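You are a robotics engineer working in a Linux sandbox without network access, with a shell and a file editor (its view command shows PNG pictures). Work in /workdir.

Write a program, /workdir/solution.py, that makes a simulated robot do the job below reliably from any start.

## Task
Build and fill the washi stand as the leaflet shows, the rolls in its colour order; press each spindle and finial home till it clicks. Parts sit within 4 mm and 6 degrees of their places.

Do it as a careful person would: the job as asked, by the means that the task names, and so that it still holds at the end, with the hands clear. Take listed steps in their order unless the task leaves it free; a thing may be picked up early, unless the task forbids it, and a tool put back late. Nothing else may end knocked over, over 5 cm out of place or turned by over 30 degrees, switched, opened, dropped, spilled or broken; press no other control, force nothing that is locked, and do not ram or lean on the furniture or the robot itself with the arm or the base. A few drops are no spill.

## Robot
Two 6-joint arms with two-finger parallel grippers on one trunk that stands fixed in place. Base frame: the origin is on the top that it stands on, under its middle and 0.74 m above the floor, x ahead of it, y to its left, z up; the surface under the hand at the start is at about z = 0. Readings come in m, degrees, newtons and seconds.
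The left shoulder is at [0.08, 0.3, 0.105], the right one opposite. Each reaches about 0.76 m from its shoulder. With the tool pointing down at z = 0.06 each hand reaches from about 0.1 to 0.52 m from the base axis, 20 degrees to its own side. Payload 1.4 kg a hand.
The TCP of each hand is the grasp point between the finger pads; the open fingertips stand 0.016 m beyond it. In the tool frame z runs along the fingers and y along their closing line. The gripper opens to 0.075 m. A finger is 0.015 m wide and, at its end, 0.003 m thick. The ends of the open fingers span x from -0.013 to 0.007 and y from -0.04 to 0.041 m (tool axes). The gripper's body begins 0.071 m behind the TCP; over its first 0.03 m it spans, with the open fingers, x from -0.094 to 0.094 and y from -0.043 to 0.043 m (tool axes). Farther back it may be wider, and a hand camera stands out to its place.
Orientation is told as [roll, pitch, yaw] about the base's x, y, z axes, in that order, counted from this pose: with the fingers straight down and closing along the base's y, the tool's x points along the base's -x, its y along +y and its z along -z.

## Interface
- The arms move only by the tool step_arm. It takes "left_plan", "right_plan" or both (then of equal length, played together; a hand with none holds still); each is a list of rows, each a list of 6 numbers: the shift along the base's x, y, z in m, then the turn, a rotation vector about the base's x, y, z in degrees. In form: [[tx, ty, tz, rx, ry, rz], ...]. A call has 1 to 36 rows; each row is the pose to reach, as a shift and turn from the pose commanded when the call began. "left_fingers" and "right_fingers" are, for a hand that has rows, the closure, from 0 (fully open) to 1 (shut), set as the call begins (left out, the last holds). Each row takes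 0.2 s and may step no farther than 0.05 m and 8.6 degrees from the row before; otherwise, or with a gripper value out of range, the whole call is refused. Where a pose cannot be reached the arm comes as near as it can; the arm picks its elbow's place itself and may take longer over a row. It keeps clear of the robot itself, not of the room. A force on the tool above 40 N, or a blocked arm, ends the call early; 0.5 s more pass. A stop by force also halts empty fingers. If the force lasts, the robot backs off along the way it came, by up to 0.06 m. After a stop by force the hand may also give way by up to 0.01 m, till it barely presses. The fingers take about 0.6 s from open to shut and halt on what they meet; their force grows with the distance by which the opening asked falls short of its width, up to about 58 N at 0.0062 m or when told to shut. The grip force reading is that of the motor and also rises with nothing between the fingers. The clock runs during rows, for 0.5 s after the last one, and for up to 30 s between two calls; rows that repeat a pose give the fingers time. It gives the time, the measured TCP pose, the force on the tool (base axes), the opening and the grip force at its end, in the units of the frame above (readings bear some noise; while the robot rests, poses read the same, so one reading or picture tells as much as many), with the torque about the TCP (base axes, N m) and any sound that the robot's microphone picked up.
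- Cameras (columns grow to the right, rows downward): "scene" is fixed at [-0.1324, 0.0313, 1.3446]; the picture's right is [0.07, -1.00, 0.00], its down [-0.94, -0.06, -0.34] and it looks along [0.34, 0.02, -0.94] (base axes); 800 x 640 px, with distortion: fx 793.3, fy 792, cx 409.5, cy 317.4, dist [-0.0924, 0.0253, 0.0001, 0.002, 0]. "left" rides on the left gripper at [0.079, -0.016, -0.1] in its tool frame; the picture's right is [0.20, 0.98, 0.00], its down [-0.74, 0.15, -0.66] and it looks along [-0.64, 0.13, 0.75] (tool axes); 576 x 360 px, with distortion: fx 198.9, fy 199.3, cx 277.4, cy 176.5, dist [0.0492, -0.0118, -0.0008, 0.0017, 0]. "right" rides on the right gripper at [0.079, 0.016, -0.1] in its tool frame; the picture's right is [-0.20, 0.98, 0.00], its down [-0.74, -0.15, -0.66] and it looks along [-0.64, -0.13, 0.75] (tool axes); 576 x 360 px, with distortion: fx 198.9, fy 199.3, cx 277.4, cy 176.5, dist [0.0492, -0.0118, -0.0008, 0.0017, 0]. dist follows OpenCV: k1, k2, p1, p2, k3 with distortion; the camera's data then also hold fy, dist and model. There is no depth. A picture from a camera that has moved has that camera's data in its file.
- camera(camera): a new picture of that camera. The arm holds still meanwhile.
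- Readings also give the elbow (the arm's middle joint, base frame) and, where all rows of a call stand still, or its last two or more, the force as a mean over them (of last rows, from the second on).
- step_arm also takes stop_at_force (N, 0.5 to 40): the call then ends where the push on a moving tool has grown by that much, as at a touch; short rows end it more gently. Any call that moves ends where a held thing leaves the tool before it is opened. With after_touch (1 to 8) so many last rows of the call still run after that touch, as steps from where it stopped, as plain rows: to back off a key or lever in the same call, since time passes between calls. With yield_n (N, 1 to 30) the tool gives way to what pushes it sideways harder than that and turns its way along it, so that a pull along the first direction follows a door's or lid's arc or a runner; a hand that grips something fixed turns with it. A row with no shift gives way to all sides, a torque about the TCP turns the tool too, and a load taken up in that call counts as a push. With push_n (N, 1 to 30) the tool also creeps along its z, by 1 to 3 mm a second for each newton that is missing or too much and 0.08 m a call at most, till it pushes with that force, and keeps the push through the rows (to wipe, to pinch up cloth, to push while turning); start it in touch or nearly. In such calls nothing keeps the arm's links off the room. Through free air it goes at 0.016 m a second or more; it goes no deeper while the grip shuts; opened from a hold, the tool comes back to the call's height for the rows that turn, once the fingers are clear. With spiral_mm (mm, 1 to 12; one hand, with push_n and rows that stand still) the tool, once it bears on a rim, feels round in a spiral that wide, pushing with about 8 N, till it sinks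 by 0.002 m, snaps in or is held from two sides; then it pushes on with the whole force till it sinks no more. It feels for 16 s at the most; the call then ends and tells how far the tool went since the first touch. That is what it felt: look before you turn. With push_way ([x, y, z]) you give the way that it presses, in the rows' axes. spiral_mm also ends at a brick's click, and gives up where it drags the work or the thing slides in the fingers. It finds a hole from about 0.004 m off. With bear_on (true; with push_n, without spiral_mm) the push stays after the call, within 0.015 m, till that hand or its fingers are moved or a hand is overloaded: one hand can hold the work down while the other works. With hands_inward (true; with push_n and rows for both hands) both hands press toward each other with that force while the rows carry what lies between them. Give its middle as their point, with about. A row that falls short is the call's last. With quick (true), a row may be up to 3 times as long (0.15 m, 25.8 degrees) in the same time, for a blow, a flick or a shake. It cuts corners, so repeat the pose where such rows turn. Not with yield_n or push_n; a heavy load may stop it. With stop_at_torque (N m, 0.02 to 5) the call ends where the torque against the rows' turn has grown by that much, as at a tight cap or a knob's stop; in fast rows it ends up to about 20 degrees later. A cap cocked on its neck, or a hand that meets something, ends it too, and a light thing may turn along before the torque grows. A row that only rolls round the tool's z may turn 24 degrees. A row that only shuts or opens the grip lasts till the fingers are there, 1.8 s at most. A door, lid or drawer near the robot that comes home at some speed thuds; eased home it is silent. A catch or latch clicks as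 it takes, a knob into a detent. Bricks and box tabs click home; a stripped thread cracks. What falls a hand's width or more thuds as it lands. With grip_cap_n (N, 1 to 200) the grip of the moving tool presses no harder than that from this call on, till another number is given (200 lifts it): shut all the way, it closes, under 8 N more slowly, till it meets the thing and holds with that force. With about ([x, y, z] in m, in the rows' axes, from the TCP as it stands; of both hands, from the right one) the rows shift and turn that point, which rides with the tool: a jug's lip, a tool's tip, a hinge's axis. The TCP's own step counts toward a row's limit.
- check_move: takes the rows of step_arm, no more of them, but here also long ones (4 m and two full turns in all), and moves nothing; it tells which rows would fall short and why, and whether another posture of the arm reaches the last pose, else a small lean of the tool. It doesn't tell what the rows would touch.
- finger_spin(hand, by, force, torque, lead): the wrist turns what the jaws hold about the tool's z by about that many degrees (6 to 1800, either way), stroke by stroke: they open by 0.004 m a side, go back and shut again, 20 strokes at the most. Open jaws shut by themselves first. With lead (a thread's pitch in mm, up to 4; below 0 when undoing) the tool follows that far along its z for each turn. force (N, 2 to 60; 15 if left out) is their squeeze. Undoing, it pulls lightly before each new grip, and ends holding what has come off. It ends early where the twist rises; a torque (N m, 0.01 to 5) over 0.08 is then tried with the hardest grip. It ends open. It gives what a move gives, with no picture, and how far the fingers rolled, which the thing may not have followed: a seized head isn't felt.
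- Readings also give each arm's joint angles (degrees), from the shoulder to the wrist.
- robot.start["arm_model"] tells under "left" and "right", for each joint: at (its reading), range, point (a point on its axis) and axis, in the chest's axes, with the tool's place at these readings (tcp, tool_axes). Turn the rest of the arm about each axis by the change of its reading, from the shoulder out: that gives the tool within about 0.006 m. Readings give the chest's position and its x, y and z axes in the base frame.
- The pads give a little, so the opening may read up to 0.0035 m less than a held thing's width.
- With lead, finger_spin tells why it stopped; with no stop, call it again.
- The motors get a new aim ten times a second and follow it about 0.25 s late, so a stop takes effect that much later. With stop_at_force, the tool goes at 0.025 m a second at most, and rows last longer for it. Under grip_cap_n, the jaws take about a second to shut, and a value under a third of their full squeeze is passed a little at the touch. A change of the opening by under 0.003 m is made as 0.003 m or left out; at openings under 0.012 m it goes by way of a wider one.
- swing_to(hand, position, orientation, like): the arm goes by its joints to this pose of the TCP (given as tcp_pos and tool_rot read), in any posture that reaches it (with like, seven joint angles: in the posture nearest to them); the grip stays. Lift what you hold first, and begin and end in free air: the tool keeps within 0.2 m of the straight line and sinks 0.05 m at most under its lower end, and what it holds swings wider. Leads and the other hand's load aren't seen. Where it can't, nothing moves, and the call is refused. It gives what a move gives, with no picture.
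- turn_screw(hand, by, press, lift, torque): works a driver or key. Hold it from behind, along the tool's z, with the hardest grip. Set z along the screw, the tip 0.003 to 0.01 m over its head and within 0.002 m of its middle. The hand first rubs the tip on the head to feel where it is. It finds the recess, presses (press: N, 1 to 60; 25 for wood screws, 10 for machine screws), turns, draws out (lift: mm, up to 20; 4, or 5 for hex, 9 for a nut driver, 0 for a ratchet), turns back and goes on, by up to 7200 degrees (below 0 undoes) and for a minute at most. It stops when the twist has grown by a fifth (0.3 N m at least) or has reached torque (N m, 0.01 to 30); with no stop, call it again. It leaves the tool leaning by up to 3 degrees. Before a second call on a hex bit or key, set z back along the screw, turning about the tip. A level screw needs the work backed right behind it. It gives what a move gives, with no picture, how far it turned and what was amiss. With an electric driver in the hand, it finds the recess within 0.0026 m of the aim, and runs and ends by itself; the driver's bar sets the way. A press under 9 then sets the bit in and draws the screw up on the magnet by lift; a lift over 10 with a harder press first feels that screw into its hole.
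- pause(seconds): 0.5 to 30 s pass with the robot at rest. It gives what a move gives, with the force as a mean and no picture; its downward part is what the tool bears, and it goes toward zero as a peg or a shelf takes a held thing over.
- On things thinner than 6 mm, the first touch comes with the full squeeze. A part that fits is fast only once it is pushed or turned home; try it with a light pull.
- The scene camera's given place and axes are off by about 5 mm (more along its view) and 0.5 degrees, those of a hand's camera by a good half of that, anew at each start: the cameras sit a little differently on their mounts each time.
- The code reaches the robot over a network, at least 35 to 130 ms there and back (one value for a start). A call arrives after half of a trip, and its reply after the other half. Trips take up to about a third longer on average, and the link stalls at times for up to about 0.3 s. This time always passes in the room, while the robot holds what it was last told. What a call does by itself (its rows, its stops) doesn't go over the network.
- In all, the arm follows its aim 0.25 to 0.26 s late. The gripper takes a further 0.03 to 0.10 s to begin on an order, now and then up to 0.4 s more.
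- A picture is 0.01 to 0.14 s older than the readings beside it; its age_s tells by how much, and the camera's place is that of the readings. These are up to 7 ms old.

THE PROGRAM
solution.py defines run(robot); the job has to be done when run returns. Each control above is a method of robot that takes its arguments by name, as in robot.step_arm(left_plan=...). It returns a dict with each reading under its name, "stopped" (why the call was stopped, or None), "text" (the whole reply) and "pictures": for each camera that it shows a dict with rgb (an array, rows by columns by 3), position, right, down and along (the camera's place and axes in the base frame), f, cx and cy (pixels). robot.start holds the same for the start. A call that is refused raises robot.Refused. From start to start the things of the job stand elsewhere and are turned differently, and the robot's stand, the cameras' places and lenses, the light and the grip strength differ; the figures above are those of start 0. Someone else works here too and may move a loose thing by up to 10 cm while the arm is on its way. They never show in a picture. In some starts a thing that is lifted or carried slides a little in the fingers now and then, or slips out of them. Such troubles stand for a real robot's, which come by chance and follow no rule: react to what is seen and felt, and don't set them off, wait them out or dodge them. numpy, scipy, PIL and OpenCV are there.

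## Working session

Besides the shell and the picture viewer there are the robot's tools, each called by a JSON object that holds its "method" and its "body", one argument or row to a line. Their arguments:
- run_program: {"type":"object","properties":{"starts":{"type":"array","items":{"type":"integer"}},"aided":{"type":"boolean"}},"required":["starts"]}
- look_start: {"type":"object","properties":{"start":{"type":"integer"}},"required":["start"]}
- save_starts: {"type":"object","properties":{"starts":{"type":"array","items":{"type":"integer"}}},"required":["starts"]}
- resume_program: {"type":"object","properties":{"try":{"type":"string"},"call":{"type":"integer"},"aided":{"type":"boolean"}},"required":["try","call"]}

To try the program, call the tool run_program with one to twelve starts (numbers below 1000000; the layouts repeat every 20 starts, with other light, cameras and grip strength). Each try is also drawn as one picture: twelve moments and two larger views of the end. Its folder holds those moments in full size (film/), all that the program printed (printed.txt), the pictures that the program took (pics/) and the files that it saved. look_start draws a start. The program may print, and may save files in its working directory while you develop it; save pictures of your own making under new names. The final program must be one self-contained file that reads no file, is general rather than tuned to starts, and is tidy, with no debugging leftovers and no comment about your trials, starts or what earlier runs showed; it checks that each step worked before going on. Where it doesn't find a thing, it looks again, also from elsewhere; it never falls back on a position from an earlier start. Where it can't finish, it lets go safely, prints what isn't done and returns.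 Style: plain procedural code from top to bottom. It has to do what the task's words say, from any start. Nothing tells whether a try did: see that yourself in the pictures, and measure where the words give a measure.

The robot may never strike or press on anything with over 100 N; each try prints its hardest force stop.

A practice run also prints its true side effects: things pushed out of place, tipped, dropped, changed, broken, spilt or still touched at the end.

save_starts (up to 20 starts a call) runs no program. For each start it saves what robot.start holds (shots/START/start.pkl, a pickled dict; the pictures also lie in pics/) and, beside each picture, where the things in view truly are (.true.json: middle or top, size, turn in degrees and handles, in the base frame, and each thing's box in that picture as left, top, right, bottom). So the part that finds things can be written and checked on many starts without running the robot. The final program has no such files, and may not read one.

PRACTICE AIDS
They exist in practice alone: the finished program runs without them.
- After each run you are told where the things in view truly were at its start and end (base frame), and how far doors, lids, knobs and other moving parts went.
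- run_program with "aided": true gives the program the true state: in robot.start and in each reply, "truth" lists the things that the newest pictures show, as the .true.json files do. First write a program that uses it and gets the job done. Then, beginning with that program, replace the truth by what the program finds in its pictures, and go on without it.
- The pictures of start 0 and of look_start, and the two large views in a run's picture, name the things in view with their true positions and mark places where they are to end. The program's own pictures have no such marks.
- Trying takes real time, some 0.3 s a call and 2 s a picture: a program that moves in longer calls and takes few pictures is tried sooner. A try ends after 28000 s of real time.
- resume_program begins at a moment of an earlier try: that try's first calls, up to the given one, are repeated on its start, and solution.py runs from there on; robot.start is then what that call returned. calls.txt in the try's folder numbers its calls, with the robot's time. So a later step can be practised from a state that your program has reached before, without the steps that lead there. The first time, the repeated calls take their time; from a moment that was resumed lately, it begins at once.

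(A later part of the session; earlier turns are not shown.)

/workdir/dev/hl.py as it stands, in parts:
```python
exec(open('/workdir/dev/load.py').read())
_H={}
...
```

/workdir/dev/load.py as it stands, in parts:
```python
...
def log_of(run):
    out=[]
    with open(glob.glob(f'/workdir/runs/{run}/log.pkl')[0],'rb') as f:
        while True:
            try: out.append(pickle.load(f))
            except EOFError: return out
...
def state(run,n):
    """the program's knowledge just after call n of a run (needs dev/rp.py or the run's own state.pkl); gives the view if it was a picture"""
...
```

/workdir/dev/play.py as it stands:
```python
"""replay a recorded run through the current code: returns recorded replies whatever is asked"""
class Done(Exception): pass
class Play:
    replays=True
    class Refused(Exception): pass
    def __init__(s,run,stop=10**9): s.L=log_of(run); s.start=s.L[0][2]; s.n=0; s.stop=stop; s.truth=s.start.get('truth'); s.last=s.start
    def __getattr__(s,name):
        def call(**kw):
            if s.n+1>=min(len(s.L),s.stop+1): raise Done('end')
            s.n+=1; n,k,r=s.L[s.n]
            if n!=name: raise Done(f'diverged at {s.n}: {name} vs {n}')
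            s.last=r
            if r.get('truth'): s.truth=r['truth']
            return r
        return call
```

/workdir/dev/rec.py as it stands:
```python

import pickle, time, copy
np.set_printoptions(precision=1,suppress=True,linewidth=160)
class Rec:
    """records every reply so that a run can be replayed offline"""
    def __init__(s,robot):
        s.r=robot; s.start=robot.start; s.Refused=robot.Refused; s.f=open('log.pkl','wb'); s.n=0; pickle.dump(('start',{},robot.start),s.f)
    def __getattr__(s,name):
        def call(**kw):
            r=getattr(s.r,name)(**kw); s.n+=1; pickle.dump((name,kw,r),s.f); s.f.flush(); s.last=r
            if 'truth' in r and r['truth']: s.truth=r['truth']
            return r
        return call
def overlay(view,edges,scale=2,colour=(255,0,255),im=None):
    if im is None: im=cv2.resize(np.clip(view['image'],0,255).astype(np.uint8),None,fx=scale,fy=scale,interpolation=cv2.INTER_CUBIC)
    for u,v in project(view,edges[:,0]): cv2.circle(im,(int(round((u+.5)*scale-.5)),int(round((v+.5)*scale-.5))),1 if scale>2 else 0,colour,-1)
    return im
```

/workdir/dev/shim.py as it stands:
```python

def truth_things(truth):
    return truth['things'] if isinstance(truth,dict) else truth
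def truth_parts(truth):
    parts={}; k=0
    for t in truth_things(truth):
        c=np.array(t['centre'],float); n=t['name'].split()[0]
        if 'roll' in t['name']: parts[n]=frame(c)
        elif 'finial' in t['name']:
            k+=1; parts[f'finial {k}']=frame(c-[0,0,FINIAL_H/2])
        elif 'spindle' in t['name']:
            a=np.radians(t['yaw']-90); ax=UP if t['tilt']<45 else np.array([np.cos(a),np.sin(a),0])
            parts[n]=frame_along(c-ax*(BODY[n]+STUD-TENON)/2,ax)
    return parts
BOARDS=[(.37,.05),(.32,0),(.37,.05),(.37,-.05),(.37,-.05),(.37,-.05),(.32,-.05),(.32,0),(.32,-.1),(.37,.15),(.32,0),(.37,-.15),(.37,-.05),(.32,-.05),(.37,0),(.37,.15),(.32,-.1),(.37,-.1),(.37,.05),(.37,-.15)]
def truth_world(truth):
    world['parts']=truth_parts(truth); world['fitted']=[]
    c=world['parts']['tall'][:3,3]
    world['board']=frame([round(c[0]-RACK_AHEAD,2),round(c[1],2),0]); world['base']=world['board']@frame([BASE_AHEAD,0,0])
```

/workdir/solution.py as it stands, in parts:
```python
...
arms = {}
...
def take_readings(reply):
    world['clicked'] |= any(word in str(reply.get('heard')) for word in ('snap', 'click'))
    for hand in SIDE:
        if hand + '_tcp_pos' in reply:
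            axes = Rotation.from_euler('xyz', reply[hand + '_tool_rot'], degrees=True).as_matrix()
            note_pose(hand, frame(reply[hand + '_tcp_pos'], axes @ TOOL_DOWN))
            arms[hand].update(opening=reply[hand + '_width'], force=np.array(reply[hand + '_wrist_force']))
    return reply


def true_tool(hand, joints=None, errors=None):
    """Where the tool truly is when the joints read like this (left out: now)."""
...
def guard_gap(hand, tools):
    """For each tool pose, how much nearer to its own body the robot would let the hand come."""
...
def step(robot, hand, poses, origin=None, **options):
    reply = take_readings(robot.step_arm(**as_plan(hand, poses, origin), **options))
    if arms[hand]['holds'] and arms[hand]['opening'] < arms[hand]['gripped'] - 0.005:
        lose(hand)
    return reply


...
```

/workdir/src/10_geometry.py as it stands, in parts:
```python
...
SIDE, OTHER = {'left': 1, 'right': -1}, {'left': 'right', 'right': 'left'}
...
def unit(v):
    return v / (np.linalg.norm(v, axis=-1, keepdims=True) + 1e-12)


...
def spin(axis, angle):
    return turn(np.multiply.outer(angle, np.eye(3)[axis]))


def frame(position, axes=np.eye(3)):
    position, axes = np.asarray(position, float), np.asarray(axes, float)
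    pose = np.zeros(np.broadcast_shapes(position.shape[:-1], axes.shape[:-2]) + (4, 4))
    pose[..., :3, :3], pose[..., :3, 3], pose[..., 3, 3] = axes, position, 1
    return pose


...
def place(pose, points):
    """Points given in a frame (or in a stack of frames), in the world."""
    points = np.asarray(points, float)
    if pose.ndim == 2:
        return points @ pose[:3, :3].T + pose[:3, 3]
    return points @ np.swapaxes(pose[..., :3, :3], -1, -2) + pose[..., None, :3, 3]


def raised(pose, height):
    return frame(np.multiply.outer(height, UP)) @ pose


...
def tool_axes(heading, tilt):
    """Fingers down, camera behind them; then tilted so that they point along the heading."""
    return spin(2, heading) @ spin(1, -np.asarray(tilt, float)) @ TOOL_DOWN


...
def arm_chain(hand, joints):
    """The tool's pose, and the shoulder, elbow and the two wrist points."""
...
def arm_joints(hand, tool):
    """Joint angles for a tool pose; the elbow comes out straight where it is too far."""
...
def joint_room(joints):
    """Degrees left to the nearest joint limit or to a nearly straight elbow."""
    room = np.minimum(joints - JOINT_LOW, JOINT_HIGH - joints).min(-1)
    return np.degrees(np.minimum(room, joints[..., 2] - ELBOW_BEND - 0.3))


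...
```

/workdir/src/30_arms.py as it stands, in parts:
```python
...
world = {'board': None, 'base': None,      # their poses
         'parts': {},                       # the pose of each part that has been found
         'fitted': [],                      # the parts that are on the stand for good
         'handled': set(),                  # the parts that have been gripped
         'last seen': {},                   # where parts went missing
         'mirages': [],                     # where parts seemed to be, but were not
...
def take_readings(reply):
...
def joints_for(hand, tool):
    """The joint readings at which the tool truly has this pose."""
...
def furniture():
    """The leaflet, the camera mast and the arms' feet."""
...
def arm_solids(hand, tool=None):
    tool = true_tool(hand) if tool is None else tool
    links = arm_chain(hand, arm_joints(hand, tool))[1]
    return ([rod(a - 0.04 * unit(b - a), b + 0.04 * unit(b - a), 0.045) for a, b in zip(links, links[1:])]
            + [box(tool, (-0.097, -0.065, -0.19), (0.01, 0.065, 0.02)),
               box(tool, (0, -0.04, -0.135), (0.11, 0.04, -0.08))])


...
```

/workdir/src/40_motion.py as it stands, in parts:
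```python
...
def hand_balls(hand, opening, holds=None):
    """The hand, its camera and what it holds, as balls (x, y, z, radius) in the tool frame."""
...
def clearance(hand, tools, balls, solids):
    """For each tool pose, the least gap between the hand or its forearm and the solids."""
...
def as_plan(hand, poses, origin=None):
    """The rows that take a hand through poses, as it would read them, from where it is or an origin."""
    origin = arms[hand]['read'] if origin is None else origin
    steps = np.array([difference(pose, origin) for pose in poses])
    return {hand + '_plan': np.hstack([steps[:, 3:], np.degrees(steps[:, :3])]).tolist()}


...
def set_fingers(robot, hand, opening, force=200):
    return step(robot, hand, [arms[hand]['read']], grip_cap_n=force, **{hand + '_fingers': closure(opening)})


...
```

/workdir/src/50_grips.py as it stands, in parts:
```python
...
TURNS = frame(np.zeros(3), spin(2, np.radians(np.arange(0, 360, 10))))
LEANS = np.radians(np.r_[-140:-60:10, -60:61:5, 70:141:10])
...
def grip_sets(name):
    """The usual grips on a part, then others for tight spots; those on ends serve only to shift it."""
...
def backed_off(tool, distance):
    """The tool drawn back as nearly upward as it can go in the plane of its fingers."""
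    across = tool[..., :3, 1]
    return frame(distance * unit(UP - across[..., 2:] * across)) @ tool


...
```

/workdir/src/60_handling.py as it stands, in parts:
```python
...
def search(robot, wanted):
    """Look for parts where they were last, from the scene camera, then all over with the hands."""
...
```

```bash
cd /workdir; export OMP_NUM_THREADS=1 OPENBLAS_NUM_THREADS=1; cat > dev/tr.sh <<'EOF'
awk -v a=$2 -v b=$3 -F'[][]' '$2>=a && $2<=b' /workdir/runs/$1/trace.txt | cut -c1-200; echo
EOF
bash dev/tr.sh 017_start56 355 400; python3 dev/rp.py runs/017_start56/solution.py 017_start56 394; python3 - <<'EOF'
exec(open('/workdir/dev/load.py').read())
L=log_of('017_start56')
for n in range(358,394):
    name,kw,r=L[n]
    if name=='step_arm':
        h='left' if 'left_plan' in kw else 'right'
        state('017_start56',n); T=true_tool(h); t=r['text']; i=t.find('short'); 
        print(n,h[0],np.round(kw[h+'_plan'][-1],3).tolist(), r.get(h+'_tcp_pos'), r.get(h+'_wrist_force'), (T[:3,3]*1000).round(1), T[:3,2], round(guard_gap(h,T[None])[0]*1000,1), np.degrees(arms[h]['joints']).round(), [l[:230] for l in t.split('\n') if 'reach' in l or 'meet' in l])
EOF
```

```text
[355]   sink 1 short 0.2 off [-0.2 -1.1  1.2] F [0.3 1.5 2.1]
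[358]    look r 841/0.81 0.2d 0.7mm stand 454/0.76 
[358]    in place purple True 110 m0.86 [-0.4 -1.4  0. ] c0.74
[358] DONE purple t 96
[360]    look r 449/0.89 0.8d 3.5mm stand 302/0.78 
[360]    spot right  ['black'] missing []
[360]  plan black 0.60 right at [  24.1 -174.8    7.3] ax [-0.0, 0.0, 1.0] lean -15 w43 o59 
[363]    look r 141/1.00 0.4d 2.9mm stand 30/1.00 
[363]    refit 68 m0.91 c0.85 [-0.6  1.4  0.4]
[371] !! black: the fingers do not get down round it
[373]    look r 446/0.89 0.7d 3.2mm stand 311/0.78 
[373]    spot right  ['black'] missing []
[373]  plan black 0.27 right at [  24.2 -174.7    7.3] ax [-0.0, 0.0, 1.0] lean -15 w43 o59 
[374]   NOT ALLOWED right hand would fall short: row 27, 28 (row 27: the arm would meet the robot's body; short by 0.005 m and 0.0 degrees; no clear posture reaches the last pose from here; it does wi
[374]  plan black 0.18 right at [  24.2 -174.7    7.3] ax [-0.0, 0.0, 1.0] lean -15 w43 o59 
[375]   NOT ALLOWED right hand would fall short: row 28, 29, 30, 31, 32, 33, 34, 35 (row 28: the arm would meet the robot's body; short by 0.003 m and 1.0 degrees; another posture of the arm reaches t
[375]  plan black 0.03 left at [  24.2 -174.7    7.3] ax [-0.0, 0.0, 1.0] lean 45 w43 o59 
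[379]    look l 135/0.90 0.8d 4.9mm stand 0/0.00 
[379]    refit 64 m0.86 c0.76 [-2.6 -1.5  0.8]
[387] !! black: the fingers do not get down round it
[388] !! black: the left arm did not get there
[389] !! black: the left arm did not get there
[390] !! black: the left arm did not get there
[391] !! black: the left arm did not get there
[392] !! black: the left arm did not get there
[392] !! Stopped: black could not be put in its place. Not done: black, white, finial 1, finial 2, finial 3
[393] !! The left arm could not be drawn in: the left arm did not get there
[393] cpu {'fit': 31, 'fit_resting': 20, 'spot_parts': 31, 'route': 7, 'fit_stand': 3, 'settle_view': 8, 'look': 17, 'best_take': 5, 'plan_move': 27, 'measure_hold': 5, 'add_part': 95} 107

None
359 r [-0.217, 0.017, -0.052, -21.061, 7.471, 75.187] [0.0272, -0.163, 0.1101] [0.1, 1.1, 1.1] [  19.8 -165.2  110.6] [ 0.02 -0.1  -1.  ] 15.7 [104. -15. 122.  78.   1.  -3.] []
362 r [0.003, -0.008, -0.042, -6.429, -5.898, 44.149] [0.0285, -0.1672, 0.0661] [0.0, 0.0, 1.1] [  21.3 -168.6   67.2] [ 0.21 -0.11 -0.97] 16.7 [121. -11. 131.  70.  -7. -30.] []
364 r [-0.0, -0.002, -0.026, -0.524, -0.503, -0.082] [0.0284, -0.1669, 0.0642] [-1.4, 0.4, 1.3] [  22.9 -169.8   64.1] [ 0.21 -0.12 -0.97] 16.0 [121. -11. 132.  70.  -7. -30.] ["right hand out of reach, approached as far as the arm can: row 1 (row 1: the arm would meet the robot's body; short by 0.01 m and 0.0 degrees)"]
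365 r [0.0, -0.004, -0.024, -0.595, -0.578, -0.04] [0.0285, -0.1668, 0.0642] [-0.1, 0.9, 1.2] [  22.9 -169.6   64.1] [ 0.21 -0.12 -0.97] 16.0 [121. -11. 132.  70.  -7. -30.] ["right hand out of reach, approached as far as the arm can: row 1 (row 1: the arm would meet the robot's body; short by 0.013 m and 0.0 degrees)"]
366 r [0.0, -0.004, -0.024, -0.613, -0.585, -0.045] [0.0287, -0.1666, 0.0642] [-1.4, 0.3, 1.6] [  23.  -169.3   64.2] [ 0.21 -0.11 -0.97] 15.9 [121. -11. 132.  70.  -7. -30.] ["right hand out of reach, approached as far as the arm can: row 1 (row 1: the arm would meet the robot's body; short by 0.012 m and 0.0 degrees)"]
367 r [0.0, -0.004, -0.024, -0.719, -0.546, -0.073] [0.0287, -0.1665, 0.0642] [0.4, 0.8, 1.8] [  22.9 -169.2   64.2] [ 0.21 -0.11 -0.97] 15.9 [121. -11. 132.  70.  -7. -30.] ["right hand out of reach, approached as far as the arm can: row 1 (row 1: the arm would meet the robot's body; short by 0.012 m and 0.0 degrees)"]
368 r [0.0, -0.004, -0.024, -0.822, -0.506, -0.101] [0.0288, -0.1664, 0.0642] [-0.2, 0.5, 1.3] [  22.9 -169.    64.3] [ 0.21 -0.11 -0.97] 15.8 [121. -11. 132.  70.  -7. -30.] ["right hand out of reach, approached as far as the arm can: row 1 (row 1: the arm would meet the robot's body; short by 0.012 m and 0.0 degrees)"]
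369 r [0.0, -0.004, -0.024, -0.837, -0.512, -0.105] [0.0288, -0.1664, 0.0641] [0.2, 1.1, 1.2] [  22.9 -168.9   64.3] [ 0.21 -0.11 -0.97] 15.8 [121. -11. 132.  70.  -7. -30.] ["right hand out of reach, approached as far as the arm can: row 1 (row 1: the arm would meet the robot's body; short by 0.012 m and 0.0 degrees)"]
370 r [0.0, -0.004, -0.042, -0.846, -0.515, -0.109] [0.0286, -0.1664, 0.0632] [0.1, 1.2, 1.5] [  22.6 -168.8   63.4] [ 0.22 -0.11 -0.97] 15.5 [121. -10. 132.  69.  -7. -30.] ["right hand out of reach, approached as far as the arm can: row 1 (row 1: the arm would meet the robot's body; short by 0.013 m and 0.0 degrees)"]
371 r [0.0, 0.0, 0.04, 0.0, 0.0, 0.0] [0.0287, -0.1664, 0.0633] [-0.5, 1.8, 0.7] [  22.6 -168.8   63.6] [ 0.22 -0.11 -0.97] 15.5 [121. -10. 132.  69.  -7. -30.] ["right hand out of reach, approached as far as the arm can: row 1 (row 1: the arm would meet the robot's body; short by 0.013 m and 0.0 degrees)"]
372 r [-0.001, 0.006, 0.044, 5.843, 6.18, -43.999] [0.0284, -0.1636, 0.1056] [0.4, -0.2, 0.4] [  21.  -165.9  106. ] [ 0.01 -0.11 -0.99] 13.8 [103. -14. 123.  77.   1.  -4.] []
376 r [0.191, -0.238, 0.056, 18.346, -26.268, -137.732] [0.221, -0.4029, 0.1624] [-0.3, -0.5, -0.4] [ 206.6 -398.5  160.6] [ 0.27 -0.18 -0.95] 46.3 [-33. -25. 115.  70.   0.   0.] []
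378 l [-0.193, -0.501, -0.094, -29.878, -21.159, -133.329] [0.0509, -0.1551, 0.0673] [-0.1, 6.8, 1.9] [  28.6 -166.6   73.4] [-0.35 -0.63 -0.69] 6.1 [-85.  18. 104.  21. -24.  25.] []
380 l [-0.002, -0.004, -0.032, -0.219, 0.338, -4.388] [0.0509, -0.1556, 0.0661] [0.0, 6.3, 6.9] [  29.  -164.3   68.8] [-0.36 -0.62 -0.7 ] 4.7 [-85.  19. 104.  21. -24.  26.] ["left hand out of reach, approached as far as the arm can: row 1 (row 1: the arm would meet the robot's body; short by 0.007 m and 1.0 degrees)"]
381 l [-0.002, -0.003, -0.031, -0.021, 0.323, -3.97] [0.0511, -0.1556, 0.0659] [-0.4, 5.7, 7.9] [  29.2 -164.5   68.9] [-0.36 -0.62 -0.7 ] 4.6 [-85.  19. 104.  20. -25.  26.] ["left hand out of reach, approached as far as the arm can: row 1 (row 1: the arm would meet the robot's body; short by 0.015 m and 2.0 degrees)"]
382 l [-0.002, -0.003, -0.031, 0.163, 0.329, -3.745] [0.051, -0.1556, 0.0659] [-0.6, 5.0, 7.0] [  29.1 -164.6   69. ] [-0.36 -0.62 -0.7 ] 4.6 [-85.  19. 104.  20. -25.  26.] ["left hand out of reach, approached as far as the arm can: row 1 (row 1: the arm would meet the robot's body; short by 0.016 m and 2.0 degrees)"]
383 l [-0.002, -0.003, -0.031, 0.194, 0.326, -3.748] [0.051, -0.1555, 0.0659] [0.0, 6.6, 7.6] [  29.1 -164.6   69.2] [-0.36 -0.62 -0.7 ] 4.6 [-85.  18. 104.  20. -25.  26.] ["left hand out of reach, approached as far as the arm can: row 1 (row 1: the arm would meet the robot's body; short by 0.015 m and 2.0 degrees)"]
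384 l [-0.002, -0.003, -0.031, 0.224, 0.322, -3.751] [0.0509, -0.1555, 0.0659] [-0.2, 7.4, 7.6] [  29.  -164.7   69.3] [-0.36 -0.62 -0.7 ] 4.6 [-85.  18. 104.  20. -25.  26.] ["left hand out of reach, approached as far as the arm can: row 1 (row 1: the arm would meet the robot's body; short by 0.016 m and 2.0 degrees)"]
385 l [-0.002, -0.003, -0.032, 0.251, 0.319, -3.754] [0.0509, -0.1555, 0.0659] [0.6, 6.3, 7.3] [  29.  -164.8   69.4] [-0.36 -0.62 -0.7 ] 4.6 [-85.  18. 104.  20. -25.  26.] ["left hand out of reach, approached as far as the arm can: row 1 (row 1: the arm would meet the robot's body; short by 0.016 m and 2.0 degrees)"]
386 l [-0.002, -0.002, -0.05, 0.29, 0.318, -3.756] [0.0503, -0.1554, 0.0651] [-0.4, 11.4, 8.4] [  28.4 -165.    69.1] [-0.37 -0.62 -0.69] 3.7 [-84.  19. 104.  20. -26.  26.] ["left hand out of reach, approached as far as the arm can: row 1 (row 1: the arm would meet the robot's body; short by 0.008 m and 1.0 degrees)"]
387 l [0.0, 0.0, 0.04, 0.0, 0.0, 0.0] [0.0504, -0.1554, 0.0652] [-0.3, 10.4, 9.2] [  28.5 -165.1   69.3] [-0.37 -0.62 -0.69] 3.8 [-84.  19. 104.  20. -26.  26.] ["left hand out of reach, approached as far as the arm can: row 1 (row 1: the arm would meet the robot's body; short by 0.012 m and 0.0 degrees)"]
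388 l [0.194, 0.504, 0.087, 31.538, 21.419, 134.075] [0.0504, -0.1554, 0.0652] [-1.1, 8.9, 9.5] [  28.5 -165.2   69.4] [-0.37 -0.62 -0.69] 3.8 [-84.  19. 104.  20. -26.  26.] ["left hand out of reach, approached as far as the arm can: row 1 (row 1: the arm would meet the robot's body; short by 0.04 m and 5.0 degrees)"]
389 l [0.193, 0.504, 0.087, 31.56, 21.428, 134.068] [0.0504, -0.1554, 0.0652] [0.4, 10.3, 8.5] [  28.5 -165.3   69.5] [-0.37 -0.62 -0.69] 3.8 [-84.  19. 104.  20. -26.  26.] ["left hand out of reach, approached as far as the arm can: row 1 (row 1: the arm would meet the robot's body; short by 0.04 m and 5.0 degrees)"]
390 l [0.193, 0.504, 0.087, 31.581, 21.437, 134.061] [0.0503, -0.1554, 0.0652] [-0.7, 9.0, 9.0] [  28.4 -165.3   69.6] [-0.37 -0.62 -0.69] 3.7 [-84.  19. 104.  20. -26.  26.] ["left hand out of reach, approached as far as the arm can: row 1 (row 1: the arm would meet the robot's body; short by 0.04 m and 5.0 degrees)"]
391 l [0.193, 0.504, 0.087, 31.603, 21.445, 134.053] [0.0503, -0.1554, 0.0652] [0.8, 10.7, 7.5] [  28.4 -165.4   69.6] [-0.37 -0.62 -0.69] 3.7 [-84.  19. 104.  20. -26.  26.] ["left hand out of reach, approached as far as the arm can: row 1 (row 1: the arm would meet the robot's body; short by 0.041 m and 5.0 degrees)"]
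392 l [0.193, 0.504, 0.087, 31.622, 21.453, 134.047] [0.0503, -0.1554, 0.0652] [-0.1, 9.7, 9.6] [  28.4 -165.4   69.7] [-0.37 -0.62 -0.69] 3.7 [-84.  19. 104.  20. -26.  26.] ["left hand out of reach, approached as far as the arm can: row 1 (row 1: the arm would meet the robot's body; short by 0.039 m and 5.0 degrees)"]
393 l [0.193, 0.504, 0.087, 31.64, 21.46, 134.041] [0.0503, -0.1554, 0.0652] [0.1, 9.8, 8.7] [  28.4 -165.5   69.8] [-0.38 -0.62 -0.69] 3.7 [-84.  19. 104.  20. -26.  26.] ["left hand out of reach, approached as far as the arm can: row 1 (row 1: the arm would meet the robot's body; short by 0.04 m and 5.0 degrees)"]
```

```bash
cd /workdir && python3 - <<'EOF'
exec(open('/workdir/dev/load.py').read())
L=log_of('017_start56')
for n in (361,377):
    print(n,L[n][0],L[n][2]['text'][:500]); h='left' if 'left_plan' in L[n][1] else 'right'; print(np.round(L[n][1][h+'_plan'],3)[[0,5,10,15,20,-8,-4,-1]])
print(L[364][2]['text'][:900]); print(L[364][1])
EOF
grep -n "" runs/017_start56/calls.txt | sed -n 360,368p | cut -c1-150
cat > solution.py <<'EOF'
import numpy as np, re
def run(robot):
    s=robot.start
    for hand in ('left','right'):
        print(hand,s.get(hand+'_tcp_pos'))
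    r=robot.pause(seconds=0.5)
    hand='right' if r['right_tcp_pos'][0]<0.1 else 'left'
    print(hand,r[hand+'_tcp_pos'],r[hand+'_width'])
    print('zero',robot.check_move(**{hand+'_plan':[[0]*6]})['text'][:200])
    for k in range(6):
        for sg in (1,-1):
            out=[]
            for d in (0.001,0.003,0.006,0.012,0.025,0.05):
                row=[0]*6; row[k]=sg*d*(1 if k<3 else 300)
                t=robot.check_move(**{hand+'_plan':[row]})['text']
                m=re.search(r'would meet ([^;]*); short by (\S+) m and (\S+)',t)
                out.append('ok' if 'every row' in t else (m.group(1)[-4:]+' '+m.group(2)+'/'+m.group(3) if m else t[:60]))
            print('xyzXYZ'[k],sg,out)
EOF
```

```text
361 check_move every row is in reach
[[-0.   -0.    0.   -0.    0.    0.  ]
 [ 0.   -0.    0.01  6.41  1.86  0.01]
 [-0.01  0.    0.06 19.16  8.1  17.02]
 [-0.03  0.    0.09 26.4  10.11 35.46]
 [ 0.   -0.   -0.03  1.62 -4.34 43.91]
 [ 0.   -0.01 -0.04 -6.43 -5.9  44.15]
 [ 0.   -0.01 -0.07 -6.43 -5.9  44.15]
 [ 0.   -0.01 -0.09 -6.42 -5.9  44.15]]
377 check_move every row is in reach
[[  -0.      0.      0.      0.      0.     -0.  ]
 [  -0.      0.      0.      0.      0.     -0.  ]
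 [   0.09   -0.25   -0.     -9.24  -18.59  -67.36]
 [  -0.19   -0.5    -0.02  -34.42  -33.   -132.21]
 [  -0.19   -0.5    -0.09  -29.88  -21.16 -133.33]
 [  -0.19   -0.5    -0.09  -29.88  -21.16 -133.33]
 [  -0.19   -0.5    -0.12  -29.88  -21.15 -133.33]
 [  -0.19   -0.5    -0.14  -29.87  -21.13 -133.33]]
t: 563.2
left_tcp_pos: [0.2446, 0.3467, 0.1516]
left_tool_rot: [-0.2, -14.1, 18.5]
left_wrist_force: [-0.3, -0.2, 0.3]
left_ft_torque: [-0.03, -0.02, 0.02]
left_width: 0.0518
left_grasp_force: 0.1
left_joint angles: [-14.4, -20.8, 0.0, 114.6, 72.1, 90.8, 4.0]
left_elbow: [-0.012, 0.2821, 0.3521]
right_tcp_pos: [0.0284, -0.1669, 0.0642]
right_tool_rot: [-0.3, 12.6, 151.0]
right_wrist_force: [-1.4, 0.4, 1.3]
right_ft_torque: [0.05, 0.01, -0.02]
right_width: 0.059
right_grasp_force: 0.0
right_joint angles: [120.7, -10.6, 0.0, 131.7, 69.7, 96.6, -29.8]
right_elbow: [0.0749, -0.3252, 0.365]
right hand out of reach, approached as far as the arm can: row 1 (row 1: the arm would meet the robot's body; short by 0.01 m and 0.0 degrees)
right joints allow a turn about the tool's z of: [20.0, 0.0]
chest position: [-0.0001, 0.0003, 0.105]
chest axes: [[1.0, 0.0, 0.0], [0.0, 1.0, 0.0], [0.0, 0.0, 1.0]
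{'right_plan': [[-7.44617847647025e-05, -0.0011532912693104358, -0.012829904609843082, -0.2617877062075436, -0.25170794450212775, -0.04095948231576744], [-0.000148923569529405, -0.0023065825386208993, -0.025659809219686164, -0.5235754124150863, -0.503415889004256, -0.08191896463154102], [-0.000148923569529405, -0.0023065825386208993, -0.025659809219686164, -0.5235754124150863, -0.503415889004256, -0.08191896463154102]]}
360:360 556.9 s camera
361:361 558.4 s check_move
362:362 562.2 s step_arm
363:363 562.2 s camera
364:364 563.2 s step_arm
365:365 564.0 s step_arm
366:366 564.8 s step_arm
367:367 565.5 s step_arm
368:368 566.3 s step_arm
```

{"method": "resume_program", "body": {
  "try": "017_start56",
  "call": 363
}}

```text
start 56: the program ran to its end; ended at 568 s after 74 calls; force stops 0; side effects: none; picture: runs/018_start56/film.png
truly, at the start (base frame, m): pink washi roll middle [0.364, -0.186, 0.015], turned -105.0 degrees; red washi roll middle [0.145, -0.042, 0.012], turned 133.0 degrees; orange washi roll middle [0.113, -0.19, 0.008], turned -66.0 degrees; yellow washi roll middle [0.152, 0.115, 0.013], turned 69.0 degrees; green washi roll middle [0.451, -0.294, 0.015], turned -77.0 degrees; teal washi roll middle [0.334, -0.028, 0.015], turned -26.0 degrees; blue washi roll middle [0.374, 0.257, 0.011], turned -58.0 degrees; purple washi roll middle [0.214, -0.424, 0.015], turned -78.0 degrees; black washi roll middle [0.036, -0.175, 0.008], turned -8.0 degrees; white washi roll middle [0.334, 0.107, 0.015], turned -163.0 degrees; short beech spindle middle [0.464, -0.062, 0.02], turned 180.0 degrees; walnut finial middle [0.448, 0.253, 0.015], turned -73.0 degrees; medium beech spindle middle [0.394, 0.089, 0.02], turned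 171.0 degrees; walnut finial middle [0.292, -0.489, 0.012], turned -148.0 degrees; tall beech spindle middle [0.425, -0.1, 0.06], turned 90.0 degrees; walnut finial middle [0.357, 0.04, 0.019], turned 11.0 degrees
truly, at the end (base frame, m): pink washi roll middle [0.246, -0.021, 0.037], turned 75.0 degrees; red washi roll middle [0.245, -0.022, 0.052], turned 85.0 degrees; orange washi roll middle [0.245, -0.101, 0.037], turned 65.0 degrees; yellow washi roll middle [0.246, -0.101, 0.052], turned -122.0 degrees; green washi roll middle [0.244, -0.101, 0.067], turned -176.0 degrees; teal washi roll middle [0.246, -0.177, 0.037], turned -66.0 degrees; blue washi roll middle [0.244, -0.177, 0.052], turned -162.0 degrees; purple washi roll middle [0.244, -0.179, 0.067], turned -35.0 degrees; black washi roll middle [0.036, -0.175, 0.008], turned -8.0 degrees; white washi roll middle [0.334, 0.107, 0.015], turned -163.0 degrees; short beech spindle middle [0.245, -0.022, 0.044], turned -170.0 degrees; walnut finial middle [0.448, 0.253, 0.015], turned -73.0 degrees; medium beech spindle middle [0.245, -0.1, 0.051], turned -165.0 degrees; walnut finial middle [0.292, -0.489, 0.012], turned -148.0 degrees; tall beech spindle middle [0.245, -0.178, 0.066], turned 99.0 degrees; walnut finial middle [0.357, 0.04, 0.019], turned 11.0 degrees
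left [0.2445, 0.3467, 0.1514]
right [0.0284, -0.1672, 0.0661]
right [0.0283, -0.1672, 0.0661] 0.059
zero every row is in reach
x 1 ['ok', 'body 0.003/0.0', 'body 0.006/0.0', 'body 0.012/0.0', 'body 0.025/0.0', 'body 0.05/0.0']
x -1 ['ok', 'ok', 'ok', 'ok', 'ok', 'ok']
y 1 ['ok', 'ok', 'ok', 'ok', 'ok', 'body 0.024/0.0']
y -1 ['ok', 'ok', 'body 0.006/0.0', 'body 0.012/0.0', 'body 0.025/0.0', 'body 0.05/0.0']
z 1 ['ok', 'ok', 'ok', 'ok', 'ok', 'ok']
z -1 ['ok', 'ok', 'ok', 'ok', 'ok', 'ok']
X 1 ['ok', 'ok', 'ok', 'ok', 'ok', 'ok']
X -1 ['ok', 'ok', 'ok', 'ok', 'body 0.0/5.0', 'body 0.0/13.0']
Y 1 ['ok', 'ok', 'ok', 'ok', 'ok', 'ok']
Y -1 ['ok', 'ok', 'ok', 'ok', 'body 0.0/6.0', 'body 0.0/14.0']
Z 1 ['ok', 'ok', 'ok', 'body 0.0/3.0', 'body 0.0/7.0', 'body 0.0/15.0']
Z -1 ['ok', 'ok', 'ok', 'ok', 'ok', 'ok']
```

{"method": "resume_program", "body": {
  "try": "017_start56",
  "call": 387
}}

```text
start 56: the program ran to its end; ended at 603 s after 74 calls; force stops 0; side effects: none; picture: runs/019_start56/film.png
truly, at the start (base frame, m): pink washi roll middle [0.364, -0.186, 0.015], turned -105.0 degrees; red washi roll middle [0.145, -0.042, 0.012], turned 133.0 degrees; orange washi roll middle [0.113, -0.19, 0.008], turned -66.0 degrees; yellow washi roll middle [0.152, 0.115, 0.013], turned 69.0 degrees; green washi roll middle [0.451, -0.294, 0.015], turned -77.0 degrees; teal washi roll middle [0.334, -0.028, 0.015], turned -26.0 degrees; blue washi roll middle [0.374, 0.257, 0.011], turned -58.0 degrees; purple washi roll middle [0.214, -0.424, 0.015], turned -78.0 degrees; black washi roll middle [0.036, -0.175, 0.008], turned -8.0 degrees; white washi roll middle [0.334, 0.107, 0.015], turned -163.0 degrees; short beech spindle middle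 [0.464, -0.062, 0.02], turned 180.0 degrees; walnut finial middle [0.448, 0.253, 0.015], turned -73.0 degrees; medium beech spindle middle [0.394, 0.089, 0.02], turned 171.0 degrees; walnut finial middle [0.292, -0.489, 0.012], turned -148.0 degrees; tall beech spindle middle [0.425, -0.1, 0.06], turned 90.0 degrees; walnut finial middle [0.357, 0.04, 0.019], turned 11.0 degrees
truly, at the end (base frame, m): pink washi roll middle [0.246, -0.021, 0.037], turned 75.0 degrees; red washi roll middle [0.245, -0.022, 0.052], turned 85.0 degrees; orange washi roll middle [0.245, -0.101, 0.037], turned 65.0 degrees; yellow washi roll middle [0.246, -0.101, 0.052], turned -122.0 degrees; green washi roll middle [0.244, -0.101, 0.067], turned -176.0 degrees; teal washi roll middle [0.246, -0.177, 0.037], turned -66.0 degrees; blue washi roll middle [0.244, -0.177, 0.052], turned -162.0 degrees; purple washi roll middle [0.244, -0.179, 0.067], turned -35.0 degrees; white washi roll middle [0.334, 0.107, 0.015], turned -163.0 degrees; short beech spindle middle [0.245, -0.022, 0.044], turned -170.0 degrees; walnut finial middle [0.448, 0.253, 0.015], turned -73.0 degrees; medium beech spindle middle [0.245, -0.1, 0.051], turned -165.0 degrees; walnut finial middle [0.292, -0.489, 0.012], turned -148.0 degrees; tall beech spindle middle [0.245, -0.178, 0.066], turned 99.0 degrees; walnut finial middle [0.357, 0.04, 0.019], turned 11.0 degrees; marble base middle [0.245, -0.1, 0.018], turned -90.0 degrees
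left [0.0505, -0.1557, 0.0655]
right [0.2209, -0.403, 0.1622]
left [0.0505, -0.1557, 0.0655] 0.0586
zero every row is in reach
x 1 ['ok', 'ok', 'ok', 'ok', 'ok', 'ok']
x -1 ['ok', 'ok', 'body 0.006/0.0', 'body 0.012/0.0', 'body 0.025/0.0', 'body 0.05/0.0']
y 1 ['ok', 'ok', 'ok', 'ok', 'ok', 'ok']
y -1 ['ok', 'ok', 'body 0.006/0.0', 'body 0.012/0.0', 'body 0.025/0.0', 'body 0.05/0.0']
z 1 ['ok', 'body 0.003/0.0', 'body 0.006/0.0', 'body 0.012/0.0', 'body 0.025/0.0', 'body 0.051/0.0']
z -1 ['ok', 'ok', 'ok', 'ok', 'body 0.016/0.0', 'body 0.04/0.0']
X 1 ['ok', 'ok', 'ok', 'body 0.0/3.0', 'body 0.0/7.0', 'body 0.0/15.0']
X -1 ['ok', 'ok', 'ok', 'body 0.0/4.0', 'body 0.0/7.0', 'body 0.0/15.0']
Y 1 ['ok', 'ok', 'ok', 'ok', 'ok', 'ok']
Y -1 ['ok', 'ok', 'ok', 'body 0.0/3.0', 'body 0.0/7.0', 'body 0.0/15.0']
Z 1 ['ok', 'ok', 'ok', 'ok', 'ok', 'ok']
Z -1 ['ok', 'ok', 'ok', 'body 0.0/4.0', 'body 0.0/7.0', 'body 0.0/15.0']
```

```bash
cd /workdir && tail -45 runs/015_start16/solution.py | cut -c1-220; ls runs/015_start16
```

```text
def run(robot):
    take_readings(robot.start)
    for hand in SIDE:
        fit_mount(make_view(hand, robot.start['pictures'][hand]), hand)
    try:
        spot_parts(scene_view(robot.start['pictures']['scene']), PARTS, world['board'][:3, 3], 0.7)
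        search(robot, PARTS)
    except (Failed, robot.Refused) as why:
        print(f'First survey: {why}')
    try:
        if 'scene camera' not in world:
            overview(robot)
        for name in PARTS:
            if name not in world['fitted']:
                add_part(robot, name)
        print('The stand is built and filled.')
    except (Failed, robot.Refused) as why:
        print(f'Stopped: {why}. Not done:', ', '.join(name for name in PARTS if name not in world['fitted']))
    for hand in SIDE:
        try:
            free_hands(robot)
            park(robot, hand)
        except (Failed, robot.Refused) as why:
            print(f'The {hand} arm could not be drawn in: {why}')

def run(robot):
    import pickle,base64,collections
    w,a=pickle.loads(base64.b64decode(b'gASVHEAAAAAAAAB9lCiMBWJvYXJklIwWbnVtcHkuX2NvcmUubXVsdGlhcnJheZSMDF9yZWNvbnN0cnVjdJSTlIwFbnVtcHmUjAduZGFycmF5lJOUSwCFlEMBYpSHlFKUKEsBSwRLBIaUaAWMBWR0eXBllJOUjAJmOJSJiIeUUpQoSwOMATyU
    pose=world['parts']['black']; out=[]
    for hand in SIDE: park(robot,hand)
    def ok(hand,T):
        j0=arms[hand]['joints']; H=raised(T,0.07); j1=joints_for(hand,H)
        m0=np.r_[j0[0],np.radians([0,90,70,0,0])]; m1=np.r_[j1[0]*0.7,j1[1]-0.25,j1[2]-0.1,j1[3:]]
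        way=np.vstack([np.linspace(j0,m0,3)[1:],np.linspace(m0,m1,7)[1:],np.linspace(m1,j1,4)[1:],joints_for(hand,T)])
        o=arms[hand]['read']; rows=[np.r_[P[:3,3]-o[:3,3],np.degrees(difference(P,o)[:3])].tolist() for P in arm_chain(hand,way)[0]]
        return len(rows),robot.check_move(**{hand+'_plan':rows})['text']
    for tag,opening,leans in [('grip',0.051,LEANS),('grip-wide',0.075,LEANS),('bore',0.0,LEANS)]:
        for hand in SIDE:
            set_fingers(robot,hand,opening)
            g=grip_sets('black')[0]; tools=(pose@TURNS@g['poses'][:,None]).reshape(-1,4,4)
            B=hand_balls(hand,min(opening,0.051)); cl=clearance(hand,tools,B,furniture()+arm_solids(OTHER[hand]))
            sel=np.where((joint_room(arm_joints(hand,tools))>3)&(tools[:,2,2]<-0.45)&(cl>-0.012))[0]
            for k in sel: out.append((tag,hand,np.degrees(LEANS[k//36]).round(),k%36,tools[k],cl[k],guard_gap(hand,tools[k]),*ok(hand,tools[k])))
    pickle.dump(out,open('probe.pkl','wb')); print(len(out))
calls.txt
film
film.png
printed.txt
probe.pkl
solution.py
```

```bash
cd /workdir && export OMP_NUM_THREADS=1 OPENBLAS_NUM_THREADS=1; python3 - <<'EOF'
exec(open('/workdir/dev/load.py').read())
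import base64,collections
O=pickle.load(open('runs/015_start16/probe.pkl','rb'))
print(collections.Counter((o[0],o[1],'every' in o[-1]) for o in O))
state('017_start56',376)
for a in arms.values(): a.pop('mount',None)
blob=base64.b64encode(pickle.dumps((world,arms))).decode()
src=''.join(open(f).read() for f in sorted(glob.glob('src/*.py')))+f'''

def run(robot):
    import pickle,base64
    w,a=pickle.loads(base64.b64decode({blob!r})); world.update(w); arms.update(a); take_readings(robot.pause(seconds=0.5))
    pose=world['parts']['black']; out=[]
    def ok(hand,T,r):
        j0=arms[hand]['joints']; H=raised(T,0.07); j1=joints_for(hand,H)
        m0=np.r_[j0[0],np.radians([0,90,70,0,0])]; m1=np.r_[j1[0]*0.7,j1[1]-0.25,j1[2]-0.1,j1[3:]]
        ring=np.array([(1,0,0),(0,1,0),(-1,0,0),(0,-1,0),(0,0,0)])*r
        way=np.vstack([np.linspace(j0,m0,3)[1:],np.linspace(m0,m1,7)[1:],np.linspace(m1,j1,4)[1:],joints_for(hand,frame(ring)@backed_off(T,0.045)),joints_for(hand,frame(ring)@T)])
        return robot.check_move(**as_plan(hand,arm_chain(hand,way)[0]))['text']
    for hand in SIDE:
        g=grip_sets('black')[0]; tools=(pose@TURNS@g['poses'][:,None]).reshape(-1,4,4)
        B=hand_balls(hand,0.051); cl=clearance(hand,tools,B,furniture()+arm_solids(OTHER[hand]))
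        sel=np.where((joint_room(arm_joints(hand,tools))>3)&(tools[:,2,2]<-0.45)&(cl>-0.004))[0]
        for k in sel:
            res=[]
            for r in (0,0.003,0.006,0.01,0.015):
                t=ok(hand,tools[k],r)
                if 'every' not in t: break
                res.append(r)
            out.append((hand,np.degrees(LEANS[k//36]).round(),k%36,tools[k],cl[k],guard_gap(hand,np.array([tools[k],backed_off(tools[k],0.045)])),res,t))
    pickle.dump(out,open('probe.pkl','wb')); print(len(out))
'''
open('solution.py','w').write(src)
EOF
```

```text
Counter({('grip', 'right', False): 314, ('grip-wide', 'right', False): 314, ('bore', 'right', False): 265, ('grip-wide', 'left', False): 171, ('grip', 'left', False): 168, ('bore', 'left', False): 111, ('bore', 'right', True): 95, ('bore', 'left', True): 93, ('grip', 'left', True): 15, ('grip-wide', 'left', True): 12, ('grip', 'right', True): 2, ('grip-wide', 'right', True): 2})
```

{"method": "resume_program", "body": {
  "try": "017_start56",
  "call": 376
}}

```text
start 56: the program ran to its end; ended at 613 s after 395 calls; force stops 0; side effects: none; picture: runs/020_start56/film.png
truly, at the start (base frame, m): pink washi roll middle [0.364, -0.186, 0.015], turned -105.0 degrees; red washi roll middle [0.145, -0.042, 0.012], turned 133.0 degrees; orange washi roll middle [0.113, -0.19, 0.008], turned -66.0 degrees; yellow washi roll middle [0.152, 0.115, 0.013], turned 69.0 degrees; green washi roll middle [0.451, -0.294, 0.015], turned -77.0 degrees; teal washi roll middle [0.334, -0.028, 0.015], turned -26.0 degrees; blue washi roll middle [0.374, 0.257, 0.011], turned -58.0 degrees; purple washi roll middle [0.214, -0.424, 0.015], turned -78.0 degrees; black washi roll middle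 [0.036, -0.175, 0.008], turned -8.0 degrees; white washi roll middle [0.334, 0.107, 0.015], turned -163.0 degrees; short beech spindle middle [0.464, -0.062, 0.02], turned 180.0 degrees; walnut finial middle [0.448, 0.253, 0.015], turned -73.0 degrees; medium beech spindle middle [0.394, 0.089, 0.02], turned 171.0 degrees; walnut finial middle [0.292, -0.489, 0.012], turned -148.0 degrees; tall beech spindle middle [0.425, -0.1, 0.06], turned 90.0 degrees; walnut finial middle [0.357, 0.04, 0.019], turned 11.0 degrees
truly, at the end (base frame, m): pink washi roll middle [0.246, -0.021, 0.037], turned 75.0 degrees; red washi roll middle [0.245, -0.022, 0.052], turned 85.0 degrees; orange washi roll middle [0.245, -0.101, 0.037], turned 65.0 degrees; yellow washi roll middle [0.246, -0.101, 0.052], turned -122.0 degrees; green washi roll middle [0.244, -0.101, 0.067], turned -176.0 degrees; teal washi roll middle [0.246, -0.177, 0.037], turned -66.0 degrees; blue washi roll middle [0.244, -0.177, 0.052], turned -162.0 degrees; purple washi roll middle [0.244, -0.179, 0.067], turned -35.0 degrees; black washi roll middle [0.036, -0.175, 0.008], turned -8.0 degrees; white washi roll middle [0.334, 0.107, 0.015], turned -163.0 degrees; short beech spindle middle [0.245, -0.022, 0.044], turned -170.0 degrees; walnut finial middle [0.448, 0.253, 0.015], turned -73.0 degrees; medium beech spindle middle [0.245, -0.1, 0.051], turned -165.0 degrees; walnut finial middle [0.292, -0.489, 0.012], turned -148.0 degrees; tall beech spindle middle [0.245, -0.178, 0.066], turned 99.0 degrees; walnut finial middle [0.357, 0.04, 0.019], turned 11.0 degrees
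384
```

```bash
cd /workdir && python3 - <<'EOF'
exec(open('/workdir/dev/load.py').read())
O=pickle.load(open('runs/020_start56/probe.pkl','rb'))
for o in O:
    if o[6]: print(o[0],o[1],o[2],round(o[4]*1000),(o[5]*1000).round(),o[6][-1],np.degrees(arm_joints(o[0],o[3])).round(),o[7][26:60])
g=np.array([o[5].min() for o in O]); f=np.array([bool(o[6]) for o in O])
for lo,hi in [(-1,-.012),(-.012,0),(0,.008),(.008,.015),(.015,1)]:
    s=(g>lo)&(g<=hi); print(lo,hi,s.sum(),f[s].sum())
O=pickle.load(open('runs/015_start16/probe.pkl','rb'))
for tag in ('grip','grip-wide','bore'):
    A=[o for o in O if o[0]==tag]; g=np.array([o[6] for o in A]); f=np.array(['every' in o[-1] for o in A])
    print(tag,[(lo,int(((g>lo)&(g<=lo+0.01)).sum()),int(f[(g>lo)&(g<=lo+0.01)].sum())) for lo in (-.05,-.04,-.03,-.02,-.01,0,.01,.02)])
EOF
```

```text
left 35.0 25 2 [7. 9.] 0.003 [-92.  26. 101.  19. -10.  15.] : row 20 (row 20: the arm would me
left 45.0 24 7 [3. 2.] 0.003 [-88.  23. 110.   6. -22.  24.] : row 15, 20 (row 15: the arm woul
left 50.0 24 7 [4. 2.] 0.003 [-87.  22. 116.  -3. -24.  23.] : row 15 (row 15: the arm would me
left 55.0 24 7 [5. 1.] 0.003 [-86.  21. 121. -12. -27.  21.] : row 15 (row 15: the arm would me
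left 60.0 24 7 [5. 0.] 0 [-85.  21. 126. -22. -30.  19.] : row 15 (row 15: the arm would me
right -10.0 9 9 [0. 6.] 0 [100.  -7. 138.  58.   2.  10.] t: row 17 (row 17: the arm would m
-1 -0.012 239 0
-0.012 0 91 0
0 0.008 44 6
0.008 0.015 10 0
0.015 1 0 0
grip [(-0.05, 1, 0), (-0.04, 173, 0), (-0.03, 136, 2), (-0.02, 92, 11), (-0.01, 71, 3), (0, 24, 0), (0.01, 2, 1), (0.02, 0, 0)]
grip-wide [(-0.05, 1, 0), (-0.04, 173, 0), (-0.03, 136, 0), (-0.02, 92, 10), (-0.01, 71, 3), (0, 24, 0), (0.01, 2, 1), (0.02, 0, 0)]
bore [(-0.05, 3, 0), (-0.04, 196, 111), (-0.03, 156, 42), (-0.02, 108, 29), (-0.01, 75, 5), (0, 24, 0), (0.01, 2, 1), (0.02, 0, 0)]
```

```bash
cd /workdir && ls runs/012_start0; tail -32 runs/012_start0/solution.py | cut -c1-200; ls -lt /tmp/*.py | head -30 | awk '{print $NF}' | tr '\n' ' '; grep -l "probe" /tmp/*.py dev/*.py
```

```text
calls.txt
film
film.png
pics
printed.txt
probe.pkl
solution.py
    import pickle,time
    take_readings(robot.start)
    for hand in SIDE:
        fit_mount(make_view(hand, robot.start['pictures'][hand]), hand)
    scene_view(robot.start['pictures']['scene'])
    for hand in SIDE: park(robot,hand)
    rng=np.random.default_rng(1); out=[]; t0=time.time()
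    while time.time()-t0<420:
        hand=rng.choice(['left','right']); s=SIDE[hand]
        centre=np.array([(0.06,0.3*s),(0.06,0.3*s),(0.06,-0.3*s),(0,0)][rng.integers(4)])
        a=rng.uniform(-2,2); r=rng.uniform(0.05,0.22)
        p=np.r_[centre+r*np.array([np.cos(a),np.sin(a)]),rng.uniform(0.01,0.13)]
        T=frame(p,tool_axes(rng.uniform(-np.pi,np.pi),rng.uniform(-0.7,1.0))@spin(0,rng.normal()*0.1))
        if joint_room(arm_joints(hand,T))<4: continue
        B=hand_balls(hand,0.06)
        if (place(T,B[:,:3])[:,2]-B[:,3]).min()<0: continue
        # come in from outside
        ok=False
        for _ in range(10):
            d=unit(np.r_[np.cos(a),np.sin(a),0]*rng.uniform(0,1)+[rng.uniform(0,1),0,rng.uniform(0,1)])
            H=frame(0.12*d)@T
            if (joint_room(arm_joints(hand,np.array([frame(k*d)@T for k in (0.03,0.06,0.09,0.12)])))>3).all(): ok=True; break
        if not ok: continue
        j0=arms[hand]['joints']; j1=arm_joints(hand,H); mid=np.radians([0,10,90,70,0,0]); m0=mid.copy(); m0[0]=j0[0]; m1=mid.copy(); m1[0]=j1[0]*0.6; m1[3:]=j1[3:]
        way=np.vstack([np.linspace(j0,m0,3)[1:],np.linspace(m0,m1,6)[1:],np.linspace(m1,j1,5)[1:]])
        poses=list(arm_chain(hand,way)[0])+[T]; o=arms[hand]['read']
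        rows=[np.r_[P[:3,3]-o[:3,3],np.degrees(difference(P,o)[:3])].tolist() for P in poses]
        try: rep=robot.check_move(**{hand+'_plan':rows})
        except robot.Refused as e: rep={'text':'REFUSED '+str(e)}
        out.append((hand,H,T,len(rows),rep['text'],{h:arms[h]['read'] for h in SIDE}))
        if len(out)<5: print(rep)
    pickle.dump(out,open('probe.pkl','wb')); print(len(out))
/tmp/sol_017.py /tmp/f8.py /tmp/f7.py /tmp/e4.py /tmp/f6.py /tmp/f5.py /tmp/f4.py /tmp/f3.py /tmp/f2.py /tmp/f1.py /tmp/sol_015.py /tmp/m2.py /tmp/e3.py /tmp/m1.py /tmp/e2.py /tmp/e1.py /tmp/a.py /tmp/b.py /tmp/probe2.py /tmp/sol_014.py /tmp/e.py /tmp/pr.py /tmp/sol_011.py /tmp/sol011.py /tmp/sol010.py /tmp/sol009.py /tmp/sol008.py /tmp/k.py /tmp/c.py /tmp/a.py
/tmp/pr.py
/tmp/probe2.py
dev/probe.py
```

```bash
cd /workdir && cat src/*.py > solution.py && cat >> solution.py <<'EOF'


def run(robot):
    import pickle,time
    take_readings(robot.pause(seconds=0.5))
    world['board']=frame([0.32,-0.1,0]); rng=np.random.default_rng(2); out=[]
    for opening in (0.0,0.035,0.059):
      for hand in SIDE: set_fingers(robot,hand,opening)
      t0=time.time(); n0=len(out)
      while time.time()-t0<400 and len(out)<n0+900:
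        hand=rng.choice(['left','right']); s=SIDE[hand]
        centre=np.array([(0.06,0.3*s),(0.06,0.3*s),(0.06,-0.3*s),(0,0),(0.03,-0.15*s)][rng.integers(5)])
        a=rng.uniform(-2.2,2.2); r=rng.uniform(0.04,0.18)*(0.4 if centre[0]==0.03 else 1)
        p=np.r_[centre+r*np.array([np.cos(a),np.sin(a)]),rng.uniform(0.01,0.1)]
        T=frame(p,tool_axes(rng.uniform(-np.pi,np.pi),rng.uniform(-0.7,1.0))@spin(0,rng.normal()*0.1))
        if joint_room(arm_joints(hand,T))<4: continue
        B=hand_balls(hand,0.03)
        if (place(T,B[:,:3])[:,2]-B[:,3]).min()<0: continue
        ok=False
        for _ in range(10):
            d=unit(np.r_[np.cos(a),np.sin(a),0]*rng.uniform(0,1)+[rng.uniform(0,1),0,rng.uniform(0,1)])
            H=frame(0.12*d)@T
            if (joint_room(arm_joints(hand,np.array([frame(k*d)@T for k in (0.03,0.06,0.09,0.12)])))>3).all(): ok=True; break
        if not ok: continue
        j0=arms[hand]['joints']; j1=arm_joints(hand,H); mid=np.radians([0,10,90,70,0,0]); m0=mid.copy(); m0[0]=j0[0]; m1=mid.copy(); m1[0]=j1[0]*0.6; m1[3:]=j1[3:]
        way=np.vstack([np.linspace(j0,m0,3)[1:],np.linspace(m0,m1,6)[1:],np.linspace(m1,j1,5)[1:]])
        poses=list(arm_chain(hand,way)[0])+[T]
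        try: rep=robot.check_move(**as_plan(hand,poses))
        except robot.Refused as e: rep={'text':'REFUSED '+str(e)}
        out.append((hand,H,T,len(poses),rep['text'],{h:arms[h]['read'] for h in SIDE},opening))
    pickle.dump(out,open('probe.pkl','wb')); print(len(out))
EOF
cat /tmp/pr.py | head -60
```

```text
exec(open('dev/load.py').read())
import re,collections
D=pickle.load(open('runs/012_start0/probe.pkl','rb'))
C=collections.Counter(); free=[]; edge=[]
for h,H,T,n,t,reads in D:
    if 'every row' in t: C['ok']+=1; free.append((h,T)); continue
    m=re.findall(r'row (\d+): ([^;]*); short by ([\d.]+) m and ([\d.]+)',t)
    if not m: C[t[:60]]+=1; continue
    row,why,sm,sd=m[0]; C[(int(row)==n,why)]+=1
    if int(row)==n and 'meet' in why and 0.001<float(sm)<0.115 and float(sd)<1.5:
        edge.append((h,frame(unit(H[:3,3]-T[:3,3])*float(sm))@T,why,unit(H[:3,3]-T[:3,3])))
reads=D[0][-1]
if __name__=='__main__':
    print(C); print(len(free),len(edge))
    print(sorted(collections.Counter(re.findall(r'short by ([\d.]+) m',' '.join(d[4] for d in D if d[4].count('short by')==1 and f'row {d[3]}:' in d[4]))).items()))
```

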